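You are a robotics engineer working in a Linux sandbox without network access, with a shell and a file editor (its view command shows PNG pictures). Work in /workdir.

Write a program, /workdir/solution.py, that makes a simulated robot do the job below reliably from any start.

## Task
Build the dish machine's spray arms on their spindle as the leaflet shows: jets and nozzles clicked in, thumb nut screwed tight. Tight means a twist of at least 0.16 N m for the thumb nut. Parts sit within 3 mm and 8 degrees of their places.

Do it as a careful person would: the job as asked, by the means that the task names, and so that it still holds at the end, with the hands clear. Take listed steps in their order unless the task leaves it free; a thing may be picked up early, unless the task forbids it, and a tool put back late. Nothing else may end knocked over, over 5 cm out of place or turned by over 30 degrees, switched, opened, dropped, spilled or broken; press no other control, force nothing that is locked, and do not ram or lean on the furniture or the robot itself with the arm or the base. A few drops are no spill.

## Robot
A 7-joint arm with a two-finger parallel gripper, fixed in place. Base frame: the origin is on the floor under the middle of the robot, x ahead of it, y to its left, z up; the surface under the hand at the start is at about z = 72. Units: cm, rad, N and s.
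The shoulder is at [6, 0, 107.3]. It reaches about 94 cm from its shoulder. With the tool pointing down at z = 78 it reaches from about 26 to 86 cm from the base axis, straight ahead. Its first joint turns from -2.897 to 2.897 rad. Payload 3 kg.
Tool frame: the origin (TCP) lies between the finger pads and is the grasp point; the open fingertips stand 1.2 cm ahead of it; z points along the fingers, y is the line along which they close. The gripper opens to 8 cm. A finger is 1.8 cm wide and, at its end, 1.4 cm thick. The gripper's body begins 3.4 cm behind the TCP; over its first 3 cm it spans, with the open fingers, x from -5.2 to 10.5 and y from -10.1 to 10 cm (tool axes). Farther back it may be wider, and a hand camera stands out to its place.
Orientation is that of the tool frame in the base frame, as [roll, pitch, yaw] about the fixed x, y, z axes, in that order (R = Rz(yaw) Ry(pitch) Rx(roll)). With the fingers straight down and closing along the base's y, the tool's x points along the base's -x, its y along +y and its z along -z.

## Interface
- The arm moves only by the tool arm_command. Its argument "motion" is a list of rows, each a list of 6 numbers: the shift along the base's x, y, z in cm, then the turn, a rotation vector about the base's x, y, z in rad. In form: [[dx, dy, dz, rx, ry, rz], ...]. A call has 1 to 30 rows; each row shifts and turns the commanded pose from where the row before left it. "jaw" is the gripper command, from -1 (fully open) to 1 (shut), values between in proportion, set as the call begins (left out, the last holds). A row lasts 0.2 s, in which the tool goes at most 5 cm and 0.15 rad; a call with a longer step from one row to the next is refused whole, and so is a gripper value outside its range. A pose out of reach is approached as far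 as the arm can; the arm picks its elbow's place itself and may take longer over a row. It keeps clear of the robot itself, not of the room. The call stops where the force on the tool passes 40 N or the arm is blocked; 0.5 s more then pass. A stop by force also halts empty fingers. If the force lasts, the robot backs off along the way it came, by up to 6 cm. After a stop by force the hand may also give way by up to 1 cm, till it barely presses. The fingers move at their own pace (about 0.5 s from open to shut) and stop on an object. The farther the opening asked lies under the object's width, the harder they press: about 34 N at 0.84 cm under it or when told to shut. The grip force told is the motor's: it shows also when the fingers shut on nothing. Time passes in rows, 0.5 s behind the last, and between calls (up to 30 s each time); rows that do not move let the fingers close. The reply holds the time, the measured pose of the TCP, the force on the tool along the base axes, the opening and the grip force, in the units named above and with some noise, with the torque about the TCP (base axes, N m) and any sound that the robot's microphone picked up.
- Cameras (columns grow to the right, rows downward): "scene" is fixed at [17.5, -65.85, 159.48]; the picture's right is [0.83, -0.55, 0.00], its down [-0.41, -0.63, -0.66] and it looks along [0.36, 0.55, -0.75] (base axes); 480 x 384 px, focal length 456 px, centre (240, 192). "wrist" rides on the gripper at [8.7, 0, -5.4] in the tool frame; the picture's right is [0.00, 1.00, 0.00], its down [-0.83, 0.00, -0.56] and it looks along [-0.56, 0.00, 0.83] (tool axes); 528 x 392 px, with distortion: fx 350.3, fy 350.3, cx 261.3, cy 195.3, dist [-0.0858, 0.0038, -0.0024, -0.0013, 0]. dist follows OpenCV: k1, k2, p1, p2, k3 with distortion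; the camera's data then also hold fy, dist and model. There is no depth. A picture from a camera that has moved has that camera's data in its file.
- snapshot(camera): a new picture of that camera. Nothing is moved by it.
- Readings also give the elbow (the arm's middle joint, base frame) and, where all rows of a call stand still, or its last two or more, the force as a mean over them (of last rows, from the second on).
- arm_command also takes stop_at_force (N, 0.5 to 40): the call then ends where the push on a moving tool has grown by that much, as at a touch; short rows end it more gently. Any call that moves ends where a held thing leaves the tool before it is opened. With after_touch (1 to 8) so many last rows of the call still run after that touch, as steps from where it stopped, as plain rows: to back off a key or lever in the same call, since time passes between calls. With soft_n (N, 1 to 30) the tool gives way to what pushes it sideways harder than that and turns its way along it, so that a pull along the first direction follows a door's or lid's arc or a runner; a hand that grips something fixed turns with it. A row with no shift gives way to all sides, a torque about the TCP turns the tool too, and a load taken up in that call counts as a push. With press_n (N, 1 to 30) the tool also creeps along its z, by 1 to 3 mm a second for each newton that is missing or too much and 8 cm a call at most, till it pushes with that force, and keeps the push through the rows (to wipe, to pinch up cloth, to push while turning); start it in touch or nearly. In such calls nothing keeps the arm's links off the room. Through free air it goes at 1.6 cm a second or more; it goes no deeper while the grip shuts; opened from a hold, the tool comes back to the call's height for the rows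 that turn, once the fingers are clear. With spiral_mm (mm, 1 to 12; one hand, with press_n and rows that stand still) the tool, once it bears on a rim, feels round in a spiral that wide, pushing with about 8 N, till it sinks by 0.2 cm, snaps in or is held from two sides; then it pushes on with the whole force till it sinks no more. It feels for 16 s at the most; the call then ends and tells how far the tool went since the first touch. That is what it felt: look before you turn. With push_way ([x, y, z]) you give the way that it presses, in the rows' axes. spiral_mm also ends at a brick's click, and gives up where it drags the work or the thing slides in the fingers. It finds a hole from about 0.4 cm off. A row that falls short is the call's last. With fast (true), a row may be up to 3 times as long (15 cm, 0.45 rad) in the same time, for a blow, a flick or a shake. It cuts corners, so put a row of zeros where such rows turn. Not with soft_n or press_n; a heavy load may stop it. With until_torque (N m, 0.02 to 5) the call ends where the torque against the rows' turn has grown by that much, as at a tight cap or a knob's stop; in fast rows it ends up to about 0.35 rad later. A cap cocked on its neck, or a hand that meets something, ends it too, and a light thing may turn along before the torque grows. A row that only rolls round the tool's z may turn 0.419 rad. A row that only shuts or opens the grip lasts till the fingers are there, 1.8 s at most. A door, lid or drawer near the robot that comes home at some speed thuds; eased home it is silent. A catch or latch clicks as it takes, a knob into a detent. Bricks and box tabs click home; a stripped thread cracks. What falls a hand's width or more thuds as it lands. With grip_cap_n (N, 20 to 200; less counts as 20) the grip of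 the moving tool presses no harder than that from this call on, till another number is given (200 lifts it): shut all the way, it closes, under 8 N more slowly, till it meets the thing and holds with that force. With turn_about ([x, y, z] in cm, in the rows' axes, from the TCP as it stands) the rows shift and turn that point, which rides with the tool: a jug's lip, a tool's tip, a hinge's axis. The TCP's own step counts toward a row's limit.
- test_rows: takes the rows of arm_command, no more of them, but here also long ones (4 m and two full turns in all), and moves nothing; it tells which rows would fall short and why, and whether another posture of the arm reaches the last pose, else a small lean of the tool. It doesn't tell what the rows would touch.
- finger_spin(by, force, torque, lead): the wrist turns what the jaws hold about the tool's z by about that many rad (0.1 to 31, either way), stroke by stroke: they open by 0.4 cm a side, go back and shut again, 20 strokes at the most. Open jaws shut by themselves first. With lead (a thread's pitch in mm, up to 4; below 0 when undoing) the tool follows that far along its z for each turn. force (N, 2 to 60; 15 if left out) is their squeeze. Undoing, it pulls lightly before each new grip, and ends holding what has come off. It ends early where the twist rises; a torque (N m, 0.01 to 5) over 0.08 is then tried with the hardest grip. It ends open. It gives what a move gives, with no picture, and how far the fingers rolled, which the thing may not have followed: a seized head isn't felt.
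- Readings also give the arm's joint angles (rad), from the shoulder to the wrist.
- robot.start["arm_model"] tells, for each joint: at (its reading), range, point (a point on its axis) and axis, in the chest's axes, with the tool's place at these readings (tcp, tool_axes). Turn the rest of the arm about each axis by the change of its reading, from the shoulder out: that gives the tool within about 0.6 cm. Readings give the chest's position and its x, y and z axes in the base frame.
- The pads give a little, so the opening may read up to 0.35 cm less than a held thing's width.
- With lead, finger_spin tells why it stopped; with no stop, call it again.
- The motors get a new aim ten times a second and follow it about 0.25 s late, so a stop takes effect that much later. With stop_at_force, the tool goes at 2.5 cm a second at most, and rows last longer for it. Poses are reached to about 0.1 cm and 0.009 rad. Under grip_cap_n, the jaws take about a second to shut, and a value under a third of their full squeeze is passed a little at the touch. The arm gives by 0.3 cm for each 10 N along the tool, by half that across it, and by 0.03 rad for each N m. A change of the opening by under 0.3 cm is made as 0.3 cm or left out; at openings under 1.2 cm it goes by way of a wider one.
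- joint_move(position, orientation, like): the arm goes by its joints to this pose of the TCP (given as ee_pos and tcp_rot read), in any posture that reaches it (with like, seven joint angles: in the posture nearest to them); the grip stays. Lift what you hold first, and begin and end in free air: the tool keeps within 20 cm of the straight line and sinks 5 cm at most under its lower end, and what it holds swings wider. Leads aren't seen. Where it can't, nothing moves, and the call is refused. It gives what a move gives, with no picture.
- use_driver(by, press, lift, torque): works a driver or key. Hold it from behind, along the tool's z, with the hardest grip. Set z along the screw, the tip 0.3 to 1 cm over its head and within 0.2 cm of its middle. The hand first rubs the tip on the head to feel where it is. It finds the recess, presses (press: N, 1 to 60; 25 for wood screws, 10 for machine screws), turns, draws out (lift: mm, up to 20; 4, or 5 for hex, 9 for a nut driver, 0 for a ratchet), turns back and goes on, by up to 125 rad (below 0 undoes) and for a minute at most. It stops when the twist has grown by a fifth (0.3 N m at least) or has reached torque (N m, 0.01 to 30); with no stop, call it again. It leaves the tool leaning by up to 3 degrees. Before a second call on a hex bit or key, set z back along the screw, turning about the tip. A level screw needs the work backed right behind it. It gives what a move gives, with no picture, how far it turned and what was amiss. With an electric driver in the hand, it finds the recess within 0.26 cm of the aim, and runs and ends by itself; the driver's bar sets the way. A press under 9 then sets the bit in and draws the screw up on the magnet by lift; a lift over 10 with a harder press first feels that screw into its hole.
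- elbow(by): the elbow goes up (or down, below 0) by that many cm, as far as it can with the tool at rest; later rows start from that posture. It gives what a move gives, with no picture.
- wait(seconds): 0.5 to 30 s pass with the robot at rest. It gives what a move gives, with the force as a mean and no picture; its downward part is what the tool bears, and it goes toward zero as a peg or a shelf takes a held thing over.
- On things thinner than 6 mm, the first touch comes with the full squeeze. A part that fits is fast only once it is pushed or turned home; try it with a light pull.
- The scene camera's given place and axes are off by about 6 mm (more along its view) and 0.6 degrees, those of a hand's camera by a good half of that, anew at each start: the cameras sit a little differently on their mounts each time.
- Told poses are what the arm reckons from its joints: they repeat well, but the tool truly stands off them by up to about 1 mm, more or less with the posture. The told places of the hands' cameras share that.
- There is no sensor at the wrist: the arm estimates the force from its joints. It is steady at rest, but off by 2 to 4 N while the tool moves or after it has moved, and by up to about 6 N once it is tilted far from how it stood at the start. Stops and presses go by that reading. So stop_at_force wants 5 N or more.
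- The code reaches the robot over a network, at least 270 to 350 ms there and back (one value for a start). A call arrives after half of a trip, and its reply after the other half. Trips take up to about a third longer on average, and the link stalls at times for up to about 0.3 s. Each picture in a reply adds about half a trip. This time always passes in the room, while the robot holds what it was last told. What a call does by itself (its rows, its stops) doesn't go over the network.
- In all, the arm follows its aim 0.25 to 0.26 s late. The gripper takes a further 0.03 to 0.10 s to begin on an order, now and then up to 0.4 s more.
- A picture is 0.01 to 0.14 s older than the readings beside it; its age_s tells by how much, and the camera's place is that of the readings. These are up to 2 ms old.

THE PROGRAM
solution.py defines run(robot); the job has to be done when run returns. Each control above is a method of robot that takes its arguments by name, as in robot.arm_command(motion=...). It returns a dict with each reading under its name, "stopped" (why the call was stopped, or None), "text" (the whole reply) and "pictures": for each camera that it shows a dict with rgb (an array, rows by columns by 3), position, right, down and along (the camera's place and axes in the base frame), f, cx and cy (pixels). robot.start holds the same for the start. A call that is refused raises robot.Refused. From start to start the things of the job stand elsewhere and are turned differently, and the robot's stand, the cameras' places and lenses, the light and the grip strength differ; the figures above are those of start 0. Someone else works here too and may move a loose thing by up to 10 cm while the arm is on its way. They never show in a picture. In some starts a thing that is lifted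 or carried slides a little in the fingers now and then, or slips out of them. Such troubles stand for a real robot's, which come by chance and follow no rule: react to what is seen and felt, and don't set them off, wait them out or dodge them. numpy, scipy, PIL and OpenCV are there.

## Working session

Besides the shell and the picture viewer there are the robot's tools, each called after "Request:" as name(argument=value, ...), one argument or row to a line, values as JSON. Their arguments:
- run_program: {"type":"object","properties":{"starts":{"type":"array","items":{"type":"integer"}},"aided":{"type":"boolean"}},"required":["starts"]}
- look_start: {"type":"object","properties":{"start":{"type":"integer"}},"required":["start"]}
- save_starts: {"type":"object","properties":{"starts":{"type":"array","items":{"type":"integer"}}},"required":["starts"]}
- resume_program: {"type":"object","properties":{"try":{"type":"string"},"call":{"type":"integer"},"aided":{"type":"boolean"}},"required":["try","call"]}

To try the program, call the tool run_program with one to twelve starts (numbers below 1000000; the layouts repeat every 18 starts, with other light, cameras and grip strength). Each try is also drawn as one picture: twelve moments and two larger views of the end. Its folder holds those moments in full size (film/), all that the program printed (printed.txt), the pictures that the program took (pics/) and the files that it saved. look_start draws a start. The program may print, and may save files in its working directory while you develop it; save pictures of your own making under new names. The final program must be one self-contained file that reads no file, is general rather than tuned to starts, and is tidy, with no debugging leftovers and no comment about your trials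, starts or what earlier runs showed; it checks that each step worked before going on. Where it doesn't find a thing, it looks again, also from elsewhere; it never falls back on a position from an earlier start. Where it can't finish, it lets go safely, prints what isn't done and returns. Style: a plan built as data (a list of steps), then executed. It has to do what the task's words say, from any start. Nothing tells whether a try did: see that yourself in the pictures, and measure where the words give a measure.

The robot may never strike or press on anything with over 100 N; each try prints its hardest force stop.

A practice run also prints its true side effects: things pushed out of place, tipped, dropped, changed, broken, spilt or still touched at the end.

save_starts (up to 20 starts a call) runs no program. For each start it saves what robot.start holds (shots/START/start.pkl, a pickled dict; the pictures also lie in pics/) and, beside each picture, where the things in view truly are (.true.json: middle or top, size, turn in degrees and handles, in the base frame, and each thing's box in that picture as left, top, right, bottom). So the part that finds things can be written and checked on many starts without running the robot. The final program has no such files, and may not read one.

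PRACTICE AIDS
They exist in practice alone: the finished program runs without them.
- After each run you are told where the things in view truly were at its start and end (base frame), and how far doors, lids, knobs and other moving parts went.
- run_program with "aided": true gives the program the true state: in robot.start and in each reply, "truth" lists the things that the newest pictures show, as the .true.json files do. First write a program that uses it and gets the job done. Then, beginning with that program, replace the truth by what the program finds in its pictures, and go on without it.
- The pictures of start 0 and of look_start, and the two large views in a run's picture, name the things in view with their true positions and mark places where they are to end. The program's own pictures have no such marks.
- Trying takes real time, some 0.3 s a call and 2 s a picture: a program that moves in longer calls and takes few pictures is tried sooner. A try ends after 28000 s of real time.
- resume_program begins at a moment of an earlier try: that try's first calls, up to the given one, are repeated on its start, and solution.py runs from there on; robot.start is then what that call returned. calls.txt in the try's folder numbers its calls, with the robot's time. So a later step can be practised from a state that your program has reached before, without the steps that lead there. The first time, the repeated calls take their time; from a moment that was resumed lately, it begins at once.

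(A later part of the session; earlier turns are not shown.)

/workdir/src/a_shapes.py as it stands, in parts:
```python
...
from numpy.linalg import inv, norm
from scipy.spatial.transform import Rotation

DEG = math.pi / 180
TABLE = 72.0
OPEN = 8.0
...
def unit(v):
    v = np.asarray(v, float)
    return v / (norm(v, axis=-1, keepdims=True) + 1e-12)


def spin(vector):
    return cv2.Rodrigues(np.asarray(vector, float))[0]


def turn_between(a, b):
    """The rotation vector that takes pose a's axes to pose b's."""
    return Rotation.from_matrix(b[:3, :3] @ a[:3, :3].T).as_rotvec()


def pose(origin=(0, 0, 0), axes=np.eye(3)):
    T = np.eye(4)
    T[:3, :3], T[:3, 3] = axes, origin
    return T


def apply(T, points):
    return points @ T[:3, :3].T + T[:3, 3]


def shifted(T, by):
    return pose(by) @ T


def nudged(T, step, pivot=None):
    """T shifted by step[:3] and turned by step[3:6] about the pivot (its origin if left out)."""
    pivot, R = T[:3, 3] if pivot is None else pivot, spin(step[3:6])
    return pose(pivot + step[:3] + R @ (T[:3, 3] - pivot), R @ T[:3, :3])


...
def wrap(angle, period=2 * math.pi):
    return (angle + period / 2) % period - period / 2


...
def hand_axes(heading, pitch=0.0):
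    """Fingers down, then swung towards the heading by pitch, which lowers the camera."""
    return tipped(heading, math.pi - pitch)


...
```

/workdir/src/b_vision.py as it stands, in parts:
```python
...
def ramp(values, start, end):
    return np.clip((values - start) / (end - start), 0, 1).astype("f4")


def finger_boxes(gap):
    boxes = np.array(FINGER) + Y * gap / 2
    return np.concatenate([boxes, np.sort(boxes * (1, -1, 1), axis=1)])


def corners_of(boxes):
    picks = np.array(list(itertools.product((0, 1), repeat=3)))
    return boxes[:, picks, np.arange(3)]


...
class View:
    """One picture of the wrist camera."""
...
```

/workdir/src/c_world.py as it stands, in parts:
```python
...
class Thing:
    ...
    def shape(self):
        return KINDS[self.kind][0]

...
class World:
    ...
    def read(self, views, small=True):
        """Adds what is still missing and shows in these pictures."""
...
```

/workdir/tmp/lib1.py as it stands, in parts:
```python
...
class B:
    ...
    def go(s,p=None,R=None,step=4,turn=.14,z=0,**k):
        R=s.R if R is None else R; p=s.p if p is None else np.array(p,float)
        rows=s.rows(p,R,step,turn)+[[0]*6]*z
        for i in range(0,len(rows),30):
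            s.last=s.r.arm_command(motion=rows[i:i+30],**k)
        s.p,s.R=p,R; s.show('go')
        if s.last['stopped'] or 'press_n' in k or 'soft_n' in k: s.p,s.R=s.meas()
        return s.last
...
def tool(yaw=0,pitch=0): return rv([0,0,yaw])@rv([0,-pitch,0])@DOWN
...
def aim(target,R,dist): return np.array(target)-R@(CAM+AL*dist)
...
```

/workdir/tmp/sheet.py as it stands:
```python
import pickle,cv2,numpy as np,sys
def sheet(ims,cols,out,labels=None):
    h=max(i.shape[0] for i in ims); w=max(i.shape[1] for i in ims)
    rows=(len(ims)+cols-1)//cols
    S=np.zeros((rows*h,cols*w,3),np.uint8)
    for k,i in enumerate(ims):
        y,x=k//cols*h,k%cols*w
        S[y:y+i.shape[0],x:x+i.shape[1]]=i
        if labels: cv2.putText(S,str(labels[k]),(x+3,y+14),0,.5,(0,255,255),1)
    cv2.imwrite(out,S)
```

View /workdir/tmp/a.png

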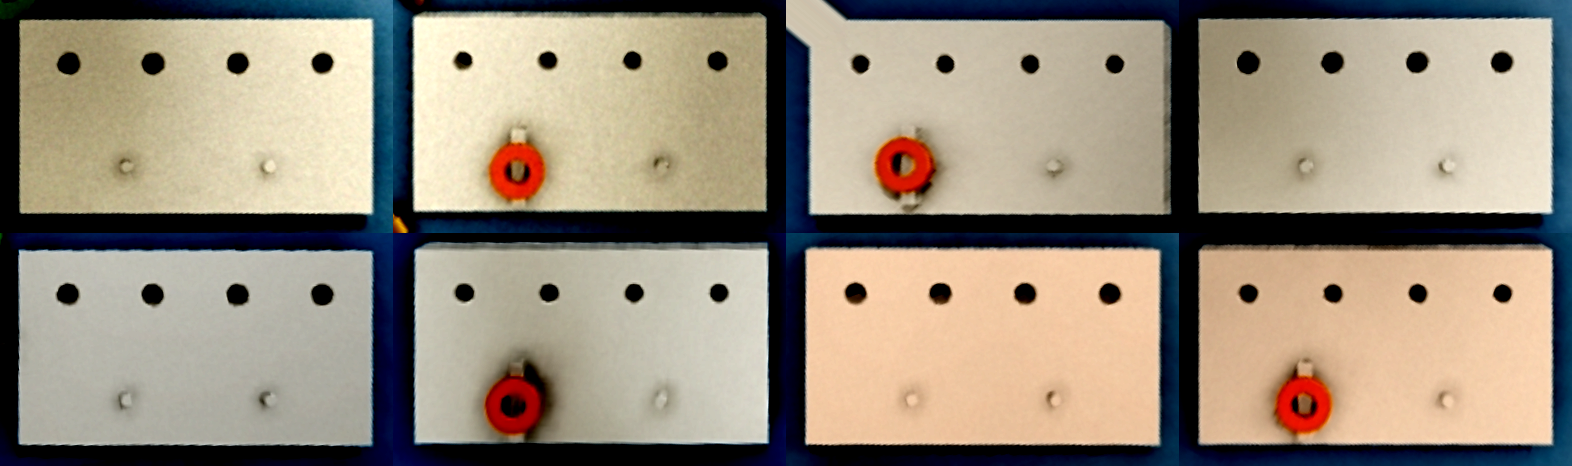

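```bash
cd /workdir && cat > src/d_arm.py <<'E'


# --------------------------------------------------------------------- arm

class Hitch(Exception):
    """Something did not go as planned; the step can be tried again."""


class Chain:
    """The arm's joints, for many postures at once."""

    def __init__(self, start):
        model, chest = start["arm_model"], np.array(start["chest position"])
        self.rest, (self.low, self.high) = np.array(model["at"]), np.array(model["range"]).T
        self.pivots, self.axes = np.array(model["point"]) + chest, unit(model["axis"])
        left, _, right = np.linalg.svd(np.array(model["tool_axes"]).T)
        self.tool = pose(model["tcp"] + chest, left @ right)
        self.cross = np.array([np.cross(np.eye(3), axis) for axis in self.axes])

    def forward(self, joints):
        """The tool's poses, and the pivots and axes of the joints."""
        T = np.tile(np.eye(4), (len(joints), 1, 1))
        pivots, axes = [], []
        for turn, pivot, axis, cross in zip((joints - self.rest).T[..., None, None], self.pivots, self.axes, self.cross):
            pivots.append(T[:, :3, :3] @ pivot + T[:, :3, 3])
            axes.append(T[:, :3, :3] @ axis)
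            T[:, :3, :3] = T[:, :3, :3] @ (np.eye(3) + np.sin(turn) * cross + (1 - np.cos(turn)) * cross @ cross)
            T[:, :3, 3] = pivots[-1] - T[:, :3, :3] @ pivot
        return T @ self.tool, np.stack(pivots, 1), np.stack(axes, 1)

    def approach(self, goals, joints, rounds, margin=0.0, upright=0.0):
        """Moves the joints towards the goals by the least turns; gives them and what is left to go."""
        low, high = self.low + margin, self.high - margin
        for count in range(rounds + 1):
            tools, pivots, axes = self.forward(joints)
            error = np.c_[(goals[:, :3, 3] - tools[:, :3, 3]) / 40,
                          Rotation.from_matrix(goals[:, :3, :3] @ tools[:, :3, :3].transpose(0, 2, 1)).as_rotvec()]
            if count == rounds:
                return joints, norm(error, axis=1)
            slopes = np.concatenate([np.cross(axes, tools[:, None, :3, 3] - pivots) / 40, axes], 2)
            wish = -joints * np.eye(7)[2] * upright * (count < rounds - 8)
            error -= np.einsum("nij,ni->nj", slopes, wish)
            free = np.ones(joints.shape)
            for _ in range(2):
                some = slopes * free[..., None]
                pull = np.linalg.solve(some.transpose(0, 2, 1) @ some + 1e-3 * np.eye(6), error[..., None])
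                step = (some @ pull)[..., 0] + wish
                free[((joints <= low) & (step < 0)) | ((joints >= high) & (step > 0))] = 0
            joints = np.clip(joints + step * np.minimum(1, 0.35 / (abs(step).max(1, keepdims=True) + 1e-9)), low, high)

    def postures(self, goals):
        """The best posture for each pose, and its strain: 0 is easy, infinite is out of reach."""
        goals = np.asarray(goals)
        wrists = goals[:, :3, 3] - 21 * goals[:, :3, 2]
        base = np.arctan2(wrists[:, 1], wrists[:, 0])
        heading = np.arctan2(-goals[:, 0, 1], goals[:, 1, 1])
        seeds = []
        for swing, lap in ((0, 0), (0, 1), (1.9, 0), (-1.9, 0)):
            roll = wrap(base - heading - 0.75 * swing + 0.8) - 0.8
            roll = roll - lap * np.sign(roll + 0.8) * 2 * math.pi
            seeds.append(np.column_stack(np.broadcast_arrays(base, 0.5, 0, 1.8, swing, 1.0, roll)))
        seeds = np.clip(np.concatenate(seeds), self.low, self.high)
        joints, error = self.approach(np.tile(goals, (4, 1, 1)), seeds, 32, margin=0.12, upright=0.3)
        room = np.minimum(joints - self.low, self.high - joints)
        strain = (ramp(room, 0.5, 0.1).sum(1) + 2 * ramp(joints[:, 3], 1.1, 0.6) + 2 * ramp(abs(joints[:, 2]), 0.2, 1.4)
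                  + ramp(joints[:, 5], 0.5, 0.1))
        strain = np.where((error < 0.004) & (joints[:, 3] > 0.6) & (abs(joints[:, 2]) < 1.3), strain, np.inf)
        best = strain.reshape(4, -1).argmin(0) * len(goals) + np.arange(len(goals))
        return joints[best], strain[best]


# The gripper's body, the camera and the last links, as boxes in the tool frame or the camera's.
BODY = np.array([((-2.1, -10.2, -6.4), (2.1, 10.2, -3.4)), ((-3.2, -10.2, -10.6), (3.2, 10.2, -6.4)),
                 ((-5.2, -1.8, -8.2), (-2, 1.8, -4.2)), ((2, -1.5, -10), (8.5, 1.5, -6.8)),
                 ((-4.6, -9, -16), (4.6, 4.6, -10.6)), ((-5.2, -5.2, -29), (5.2, 5.2, -16))])
CAMERA_BODY = np.array([((-1.5, -1.4, -2.7), (1.5, 1.4, 0.1))])
BODY_CORNERS = np.vstack([*corners_of(BODY), apply(MOUNT, corners_of(CAMERA_BODY)[0])])


def box_distance(points, boxes):
    if not len(points):
        return 99.0
    outside = np.maximum(boxes[:, None, 0] - points, points - boxes[:, None, 1])
    worst = outside.max(-1)
    return worst.min() if worst.min() < 0 else norm(np.maximum(outside, 0), axis=-1).min()


class Obstacles:
    """Everything that the hand must keep clear of, as points, besides the table and the wall."""

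    PEGS = np.array([(x, y, 2.55) for x in (-4, 4) for y in (-2.8, 2.8)])
    RIB = np.array([(x, y, -0.02) for x in (-0.4, 0.4) for y in np.arange(-2.4, 2.5, 0.4)])

    def __init__(self, things, without=()):
        clouds = [apply(thing.at, thing.shape.skin) for thing in things if thing not in without]
        for rack in (thing for thing in things if thing.kind == "rack"):
            clouds.append(apply(rack.at, self.PEGS))
            clouds += [apply(pose(thing.middle - 0.2 * Z, rack.at[:3, :3]), self.RIB) for thing in things
                       if thing.kind == "washer" and norm(thing.middle - rack.middle) < 9 and not thing.fitted]
        self.points = np.concatenate(clouds)
        self.tree = cKDTree(self.points)
        self.leaflet = next(thing.at for thing in things if thing.kind == "leaflet")
        self.board = self.points[self.points[:, 2] > TABLE + 3][::4]

    def _room(self, points):
        return min(points[:, 2].min() - TABLE, 17 - apply(inv(self.leaflet), points)[:, 0].max())

    def fingers(self, tool, gap):
        boxes = finger_boxes(gap) + np.outer((0, 1), 0.05 * Z)
        near = self.points[self.tree.query_ball_point(tool[:3, 3], gap / 2 + 6.5)]
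        return min(box_distance(apply(inv(tool), near), boxes), self._room(apply(tool, corners_of(boxes)[:, 1::2])[0]))

    def body(self, tool):
        corners = apply(tool, BODY_CORNERS)
        near = self.points[((self.points > corners.min(0) - 2) & (self.points < corners.max(0) + 2)).all(1)]
        local = apply(inv(tool), near)
        return min(box_distance(local, BODY), box_distance(apply(inv(MOUNT), local), CAMERA_BODY), self._room(corners))

    def links(self, pivots):
        spine = np.linspace(pivots[3], pivots[5], 8)
        return min(norm(self.board - spine[:, None], axis=2).min(), self._room(spine)) - 8

    def load(self, shape, T):
        points = apply(T, shape.skin[::2])
        return min(self.tree.query(points, distance_upper_bound=5)[0].min() - 0.3, self._room(points))

    def hand(self, tool, gap, held=None):
        """The least room round the hand and what it holds, given as (shape, pose in the tool)."""
        room = min(self.fingers(tool, gap), self.body(tool))
        return min(room, self.load(held[0], tool @ held[1])) if held else room


def steps_between(a, b, stride=4.0, swing=0.13):
    shift, turn = b[:3, 3] - a[:3, 3], turn_between(a, b)
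    count = max(1, math.ceil(max(norm(shift) / stride, norm(turn) / swing)))
    return [nudged(a, np.r_[shift, turn] * k / count) for k in range(1, count + 1)]


class Hand:
    """Moves the tool. Rows add up on the commanded pose, so that pose is kept here as aim."""

    def __init__(self, robot):
        self.robot, self.reply = robot, robot.start
        self.chain, self.eye = Chain(robot.start), Eye()
        self.aim, self.opening = self.measured, OPEN
        self.heard = ""

    @property
    def measured(self):
        return pose(self.reply["ee_pos"], Rotation.from_euler("xyz", self.reply["tcp_rot"]).as_matrix())

    @property
    def joints(self):
        return np.array(self.reply["joint angles"])

    @property
    def gap(self):
        return self.reply["finger_gap"]

    def call(self, control, **arguments):
        try:
            self.reply = getattr(self.robot, control)(**arguments)
        except self.robot.Refused as refusal:
            raise Hitch(f"{control} was refused: {refusal}")
        self.heard += str(self.reply.get("heard", ""))
        return self.reply

    def rows(self, poses):
        return [np.r_[b[:3, 3] - a[:3, 3], turn_between(a, b)].tolist() for a, b in zip([self.aim] + poses, poses)]

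    def follow(self, poses, **options):
        """Runs through the poses, one to a row; False if it was stopped on the way."""
        for first in range(0, len(poses), 30):
            batch = poses[first:first + 30]
            reply = self.call("arm_command", motion=self.rows(batch), **options)
            if reply["stopped"] or "out of reach" in reply["text"]:
                self.aim = self.measured
                return False
            self.aim = batch[-1]
        return True

    def glide(self, poses):
        """A move through free air, which ends at rest."""
        if not self.follow(poses + poses[-1:] * 2):
            raise Hitch(f"the arm did not get through: {self.reply['stopped'] or 'out of reach'}")
        off = np.r_[self.aim[:3, 3] - self.measured[:3, 3], turn_between(self.measured, self.aim)]
        if norm(off[:3]) > 0.25 or norm(off[3:]) > 0.016:
            goal, self.aim = self.aim, self.measured
            self.follow(steps_between(self.aim, goal) + [goal] * 2)

    def line(self, goal, stride=4.0):
        self.glide(steps_between(self.aim, goal, stride))

    def rise(self, by, stride=2.0):
        self.line(shifted(self.aim, Z * by), stride)

    def feel(self, goal, force, stride=0.3):
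        """Goes straight for the goal; False if the push grew by that force before it."""
        return self.follow(steps_between(self.aim, goal, stride) + [goal], stop_at_force=force)

    def open(self, width):
        self.opening = float(np.clip(width, 0, OPEN))
        self.call("arm_command", motion=[[0.0] * 6], jaw=1 - 2 * self.opening / OPEN)

    def look(self):
        picture = self.call("snapshot", camera="wrist")["pictures"]["wrist"]
        return View(picture, OPEN if self.opening == OPEN else self.gap, self.eye)

    def route(self, goal, posture, obstacles, held):
        """A way to the goal that goes up, across and down, no higher than it has to; None if there is none."""
        start, gap = self.aim, max(self.gap, 1.0)
        least = min(1.2, *[obstacles.hand(end, gap, held) - 0.1 for end in (start, goal)]) if obstacles else 0
        low = max(start[2, 3], goal[2, 3])
        for height, detour in ((0, 0), (3, 0), (6, 0), (9, 0), (13, 0), (18, 0), (13, 15), (25, 15)):
            if height and low + height > TABLE + 40:
                continue
            up, over = [shifted(end, Z * (low + height - end[2, 3])) for end in (start, goal)]
            across = self._crossing(up, over, posture, detour)
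            way = steps_between(start, up) + [up] * (up[2, 3] > start[2, 3] + 1) + across
            way += ([over] + steps_between(over, goal)) * (over[2, 3] > goal[2, 3] + 0.01)
            if obstacles is None or self._passes(way, obstacles, gap, held, least):
                return way
        return None

    def _crossing(self, a, b, posture, detour):
        """Straight from a to b, turning as the joints would on their own shortest way."""
        shares = np.linspace(0, 1, 40)[:, None]
        first = self.chain.approach(a[None], self.joints[None], 10)[0]
        last = self.chain.approach(b[None], posture[None], 10)[0]
        poses = self.chain.forward(first + shares * (last - first))[0]
        slip_a, slip_b = turn_between(poses[0], a), turn_between(poses[-1], b)
        inward = -unit((a + b)[:3, 3] * (1, 1, 0)) * detour
        way, previous = [], a
        for T, (share,) in zip(poses, shares):
            T = pose(a[:3, 3] + share * (b - a)[:3, 3] + inward * math.sin(math.pi * share),
                     spin((1 - share) * slip_a + share * slip_b) @ T[:3, :3])
            if share == 1 or norm((T - previous)[:3, 3]) > 2.8 or norm(turn_between(previous, T)) > 0.09:
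                way += steps_between(previous, T, 4.8, 0.145)
                previous = T
        return way

    def _passes(self, way, obstacles, gap, held, least):
        joints, previous = self.joints[None], self.aim
        for T in way:
            if any(obstacles.hand(between, gap, held) < least for between in steps_between(previous, T, 2.5, 0.1)):
                return False
            joints, error = self.chain.approach(T[None], joints, 5, margin=0.02)
            if error[0] > 0.02 or obstacles.links(self.chain.forward(joints)[1][0]) < 1:
                return False
            previous = T
        return True

    def travel(self, goal, obstacles, held=None):
        """Goes to a pose by a clear way, and lifts the elbow there if it has sunk."""
        (posture,), (strain,) = self.chain.postures([goal])
        way = self.route(goal, posture, obstacles, held) if strain < np.inf else None
        if way is None:
            raise Hitch("there is no clear way for the hand")
        self.glide(way)
        sunk = self.chain.forward(posture[None])[1][0, 3, 2] - self.reply["elbow"][2]
        if sunk > 2:
            self.call("elbow", by=float(sunk))
            self.aim = self.measured
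            self.line(goal)
E
sed -i 's/^from scipy.spatial.transform import Rotation/from scipy.spatial import cKDTree\nfrom scipy.spatial.transform import Rotation/' src/a_shapes.py
cat > tmp/k2.py <<'E'
exec(open('tmp/dv.py').read())
st,L=pickle.load(open('runs/010_start0/q.pkl','rb')); ch=Chain(st)
print(hand_axes(0.3,.2)-spin(Z*.3)@spin(-Y*.2)@np.diag([-1.,1,-1]))
for pitch,z in((0,74),(15,74),(30,74),(-30,74),(-65,80),(-75,80),(-90,80),(40,80)):
    for r in (35,45,60,72,80,85,91):
        if pitch<-40 and r in(35,45,91): continue
        t=time.time(); q,s=ch.postures([pose((r,0,z),hand_axes(h*DEG,pitch*DEG)) for h in range(-180,180,15)])
        print(f'{pitch:4d} {r}',' '.join('  .' if x==np.inf else f'{x:3.1f}' for x in s))
print(time.time()-t)
E
python3 tmp/k2.py
```

```text
[[ 0.  0.  0.]
 [ 0.  0.  0.]
 [-0.  0.  0.]]
   0 35 1.5 1.5 1.5 1.5 1.5 1.5 1.5 1.5 1.5 1.5 1.5 1.5 1.5 1.5 1.5 1.5 1.5 1.5 1.5 1.5 1.5 1.5 1.5 1.5
   0 45 1.3 1.3 1.3 2.0 1.3 1.3 1.3 1.3 1.3 1.3 1.3 1.3 1.3 1.3 1.3 1.3 1.3 1.3 1.3 1.3 1.3 1.3 1.3 1.3
   0 60 0.4 0.6 1.3 1.4 1.3 0.6 0.4 0.4 0.4 0.4 0.4 0.4 0.4 0.4 0.4 0.4 0.4 0.4 0.4 0.4 0.4 0.4 0.4 0.4
   0 72 0.0 0.4 0.9 1.5 0.9 0.4 0.0 0.0 0.0 0.0 0.0 0.0 0.0 0.0 0.0 0.0 0.0 0.0 0.0 0.0 0.0 0.0 0.0 0.0
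   0 80 0.0 0.5 1.0 2.2 1.0 0.5 0.0 0.0 0.0 0.0 0.0 0.0 0.0 0.0 0.0 0.0 0.0 0.0 0.0 0.0 0.0 0.0 0.0 0.0
   0 85 1.8 2.4 3.3   . 3.3 2.4 1.8 1.8 1.8 1.8 1.8 1.8 1.8 1.8 1.8 1.8 1.8 1.8 1.8 1.8 1.8 1.8 1.8 1.8
   0 91   .   .   .   .   .   .   .   .   .   .   .   .   .   .   .   .   .   .   .   .   .   .   .   .
  15 35 1.3 1.3 1.3 1.3 1.4 1.4 1.5 1.6 1.6 1.8 2.1 2.6 2.3 2.1 1.5 1.2 1.2 1.2 1.2 1.2 1.2 1.2 1.3 1.3
  15 45 0.1 0.3 0.6 1.0 1.3 1.2 1.8 1.8 1.5 1.2 1.3 1.6 1.3 1.0 1.0 0.8 0.7 0.7 0.6 0.5 0.4 0.3 0.2 0.2
  15 60 0.0 0.3 0.7 0.9 1.4 1.4 1.2 1.0 1.0 1.0 0.9 1.0 1.0 1.0 0.9 0.7 0.5 0.3 0.1 0.0 0.0 0.0 0.0 0.0
  15 72 0.0 0.4 0.9 1.3 1.6 1.1 0.7 0.0 0.1 0.3 0.5 0.6 0.7 0.6 0.5 0.3 0.1 0.0 0.0 0.0 0.0 0.0 0.0 0.0
  15 80 2.3 2.5 2.4 4.6 2.6 1.0 0.5 0.0 0.0 0.0 0.1 0.2 0.3 0.2 0.1 0.0 0.0 0.0 0.0 0.0 0.3 0.8 1.4 2.0
  15 85   .   .   .   .   .   . 2.6 1.0 0.3 0.0 0.0 0.0 0.0 0.0 0.0 0.0 0.3 1.0 2.2   .   .   .   .   .
  15 91   .   .   .   .   .   .   .   .   .   .   .   .   .   .   .   .   .   .   .   .   .   .   .   .
  30 35 0.3 0.4 0.5 0.6 0.7 0.7 0.8 0.7 0.7 0.7 1.3 2.8   . 2.4 1.2 0.6 0.6 0.6 0.5 0.5 0.4 0.4 0.3 0.3
  30 45 0.0 0.2 0.4 0.6 0.7 0.8 0.8 0.8 0.9 0.9 1.0 1.8 2.0 1.3 0.4 0.2 0.1 0.0 0.0 0.0 0.0 0.0 0.0 0.0
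  30 60 0.0 0.3 0.6 0.9 1.1 1.7 1.8 1.6 1.9 2.0 1.9 1.8 1.9 0.9 0.6 0.4 0.1 0.0 0.0 0.0 0.0 0.0 0.0 0.0
  30 72 0.5 0.8 0.9 1.2 2.4 1.7 1.4 1.1 1.1 1.2 1.3 1.2 1.0 1.0 0.7 0.3 0.0 0.0 0.0 0.0 0.0 0.0 0.0 0.3
  30 80   .   .   .   .   . 2.6 1.0 0.6 0.3 0.3 0.5 0.9 1.0 0.9 0.5 0.1 0.0 0.0 0.0 0.8   .   .   .   .
  30 85   .   .   .   .   .   .   . 1.3 0.0 0.0 0.3 0.7 0.9 0.7 0.3 0.0 0.0 0.9   .   .   .   .   .   .
  30 91   .   .   .   .   .   .   .   .   .   . 1.5 1.3 1.3 1.3 1.5   .   .   .   .   .   .   .   .   .
 -30 35   . 2.4 1.2 0.6 0.6 0.6 0.5 0.5 0.4 0.4 0.3 0.3 0.3 0.3 0.3 0.4 0.4 0.5 0.5 0.6 0.6 0.6 1.2 2.4
 -30 45 2.0 1.3 0.4 0.2 0.1 0.0 0.0 0.0 0.0 0.0 0.0 0.0 0.0 0.0 0.0 0.0 0.0 0.0 0.0 0.0 0.1 0.2 0.4 1.3
 -30 60 1.8 0.9 0.6 0.4 0.1 0.0 0.0 0.0 0.0 0.0 0.0 0.0 0.0 0.0 0.0 0.0 0.0 0.0 0.0 0.0 0.1 0.4 0.6 0.9
 -30 72 1.0 1.0 0.7 0.3 0.0 0.0 0.0 0.0 0.0 0.0 0.0 0.3 0.5 0.3 0.0 0.0 0.0 0.0 0.0 0.0 0.0 0.3 0.7 1.0
 -30 80 1.0 1.2 0.8 0.1 0.0 0.0 0.0 0.8   .   .   .   .   .   .   .   .   . 0.8 0.0 0.0 0.0 0.1 0.5 0.9
 -30 85 0.9 1.4 1.1 0.2 0.0 0.9   .   .   .   .   .   .   .   .   .   .   .   .   . 0.9 0.0 0.0 0.3 0.7
 -30 91 1.3 2.3   .   .   .   .   .   .   .   .   .   .   .   .   .   .   .   .   .   .   .   . 1.5 1.3
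 -65 60   . 0.9 0.0 0.0 0.0 0.0 0.0 0.0 0.0 0.0 0.0 0.3 0.6 0.3 0.0 0.0 0.0 0.0 0.0 0.0 0.0 0.0 0.0 0.9
 -65 72   . 0.9 0.0 0.0 0.0 0.0 0.0 0.0   .   .   .   .   .   .   .   .   . 0.0 0.0 0.0 0.0 0.0 0.0 0.9
 -65 80   . 0.7 0.0 0.0 0.0 0.0 0.9   .   .   .   .   .   .   .   .   .   .   . 0.9 0.0 0.0 0.0 0.0 0.7
 -65 85   . 0.6 0.0 0.0 0.0 1.0   .   .   .   .   .   .   .   .   .   .   .   .   . 1.0 0.0 0.0 0.0 0.6
 -75 60   . 0.9 0.0 0.0 0.0 0.0 0.0 0.0 0.0 0.0 0.9   .   .   . 0.9 0.0 0.0 0.0 0.0 0.0 0.0 0.0 0.0 0.9
 -75 72   . 0.9 0.0 0.0 0.0 0.0 0.0 0.5   .   .   .   .   .   .   .   .   . 0.5 0.0 0.0 0.0 0.0 0.0 0.9
 -75 80   . 0.9 0.0 0.0 0.0 0.0 2.1   .   .   .   .   .   .   .   .   .   .   . 2.0 0.0 0.0 0.0 0.0 0.9
 -75 85   . 0.8 0.0 0.0 0.0 1.7   .   .   .   .   .   .   .   .   .   .   .   .   . 1.7 0.0 0.0 0.0 0.8
 -90 60 1.7 0.7 0.0 0.0 0.0 0.0 0.0 0.0 0.0 1.4   .   .   .   .   . 1.3 0.0 0.0 0.0 0.0 0.0 0.0 0.0 0.9
 -90 72 1.9 0.9 0.0 0.0 0.0 0.0 0.0 2.6   .   .   .   .   .   .   .   .   . 2.6 0.0 0.0 0.0 0.0 0.1 0.9
 -90 80 2.1 0.9 0.1 0.0 0.0 0.2   .   .   .   .   .   .   .   .   .   .   .   .   . 0.2 0.0 0.0 0.1 0.9
 -90 85 2.3 0.9 0.1 0.0 0.2   .   .   .   .   .   .   .   .   .   .   .   .   .   .   . 0.2 0.0 0.1 0.9
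  40 35 0.1 0.3 0.5 0.7 1.0 1.2 1.4 1.5 1.5 2.9 3.0   .   .   . 2.9 2.8 0.9 0.8 0.7 0.6 0.4 0.3 0.2 0.1
  40 45 0.0 0.2 0.5 0.7 0.8 0.9 1.0 1.8 1.3 1.2 1.1 1.8 3.0 1.4 0.4 0.4 0.3 0.2 0.0 0.0 0.0 0.0 0.0 0.0
  40 60 0.0 0.3 0.7 0.9 1.2 1.9 2.1 2.3 2.2 2.1 2.1 2.0 2.1 1.0 0.3 0.0 0.0 0.0 0.0 0.0 0.0 0.0 0.0 0.0
  40 72   .   . 2.2 1.9 2.8 2.0 1.7 1.6 1.6 2.1 1.9 1.8 1.6 0.9 0.5 0.0 0.0 0.0 0.0 0.0 0.0 0.2 1.2   .
  40 80   .   .   .   .   . 3.2 1.3 1.0 0.9 0.8 1.1 1.3 1.0 1.0 0.5 0.0 0.0 0.0 0.0 1.1   .   .   .   .
  40 85   .   .   .   .   .   .   . 1.0 0.5 0.3 0.4 0.9 1.0 0.9 0.4 0.0 0.0 0.3   .   .   .   .   .   .
  40 91   .   .   .   .   .   .   .   .   . 0.7 0.3 0.7 1.0 0.7 0.3 0.7   .   .   .   .   .   .   .   .
0.03018808364868164
```

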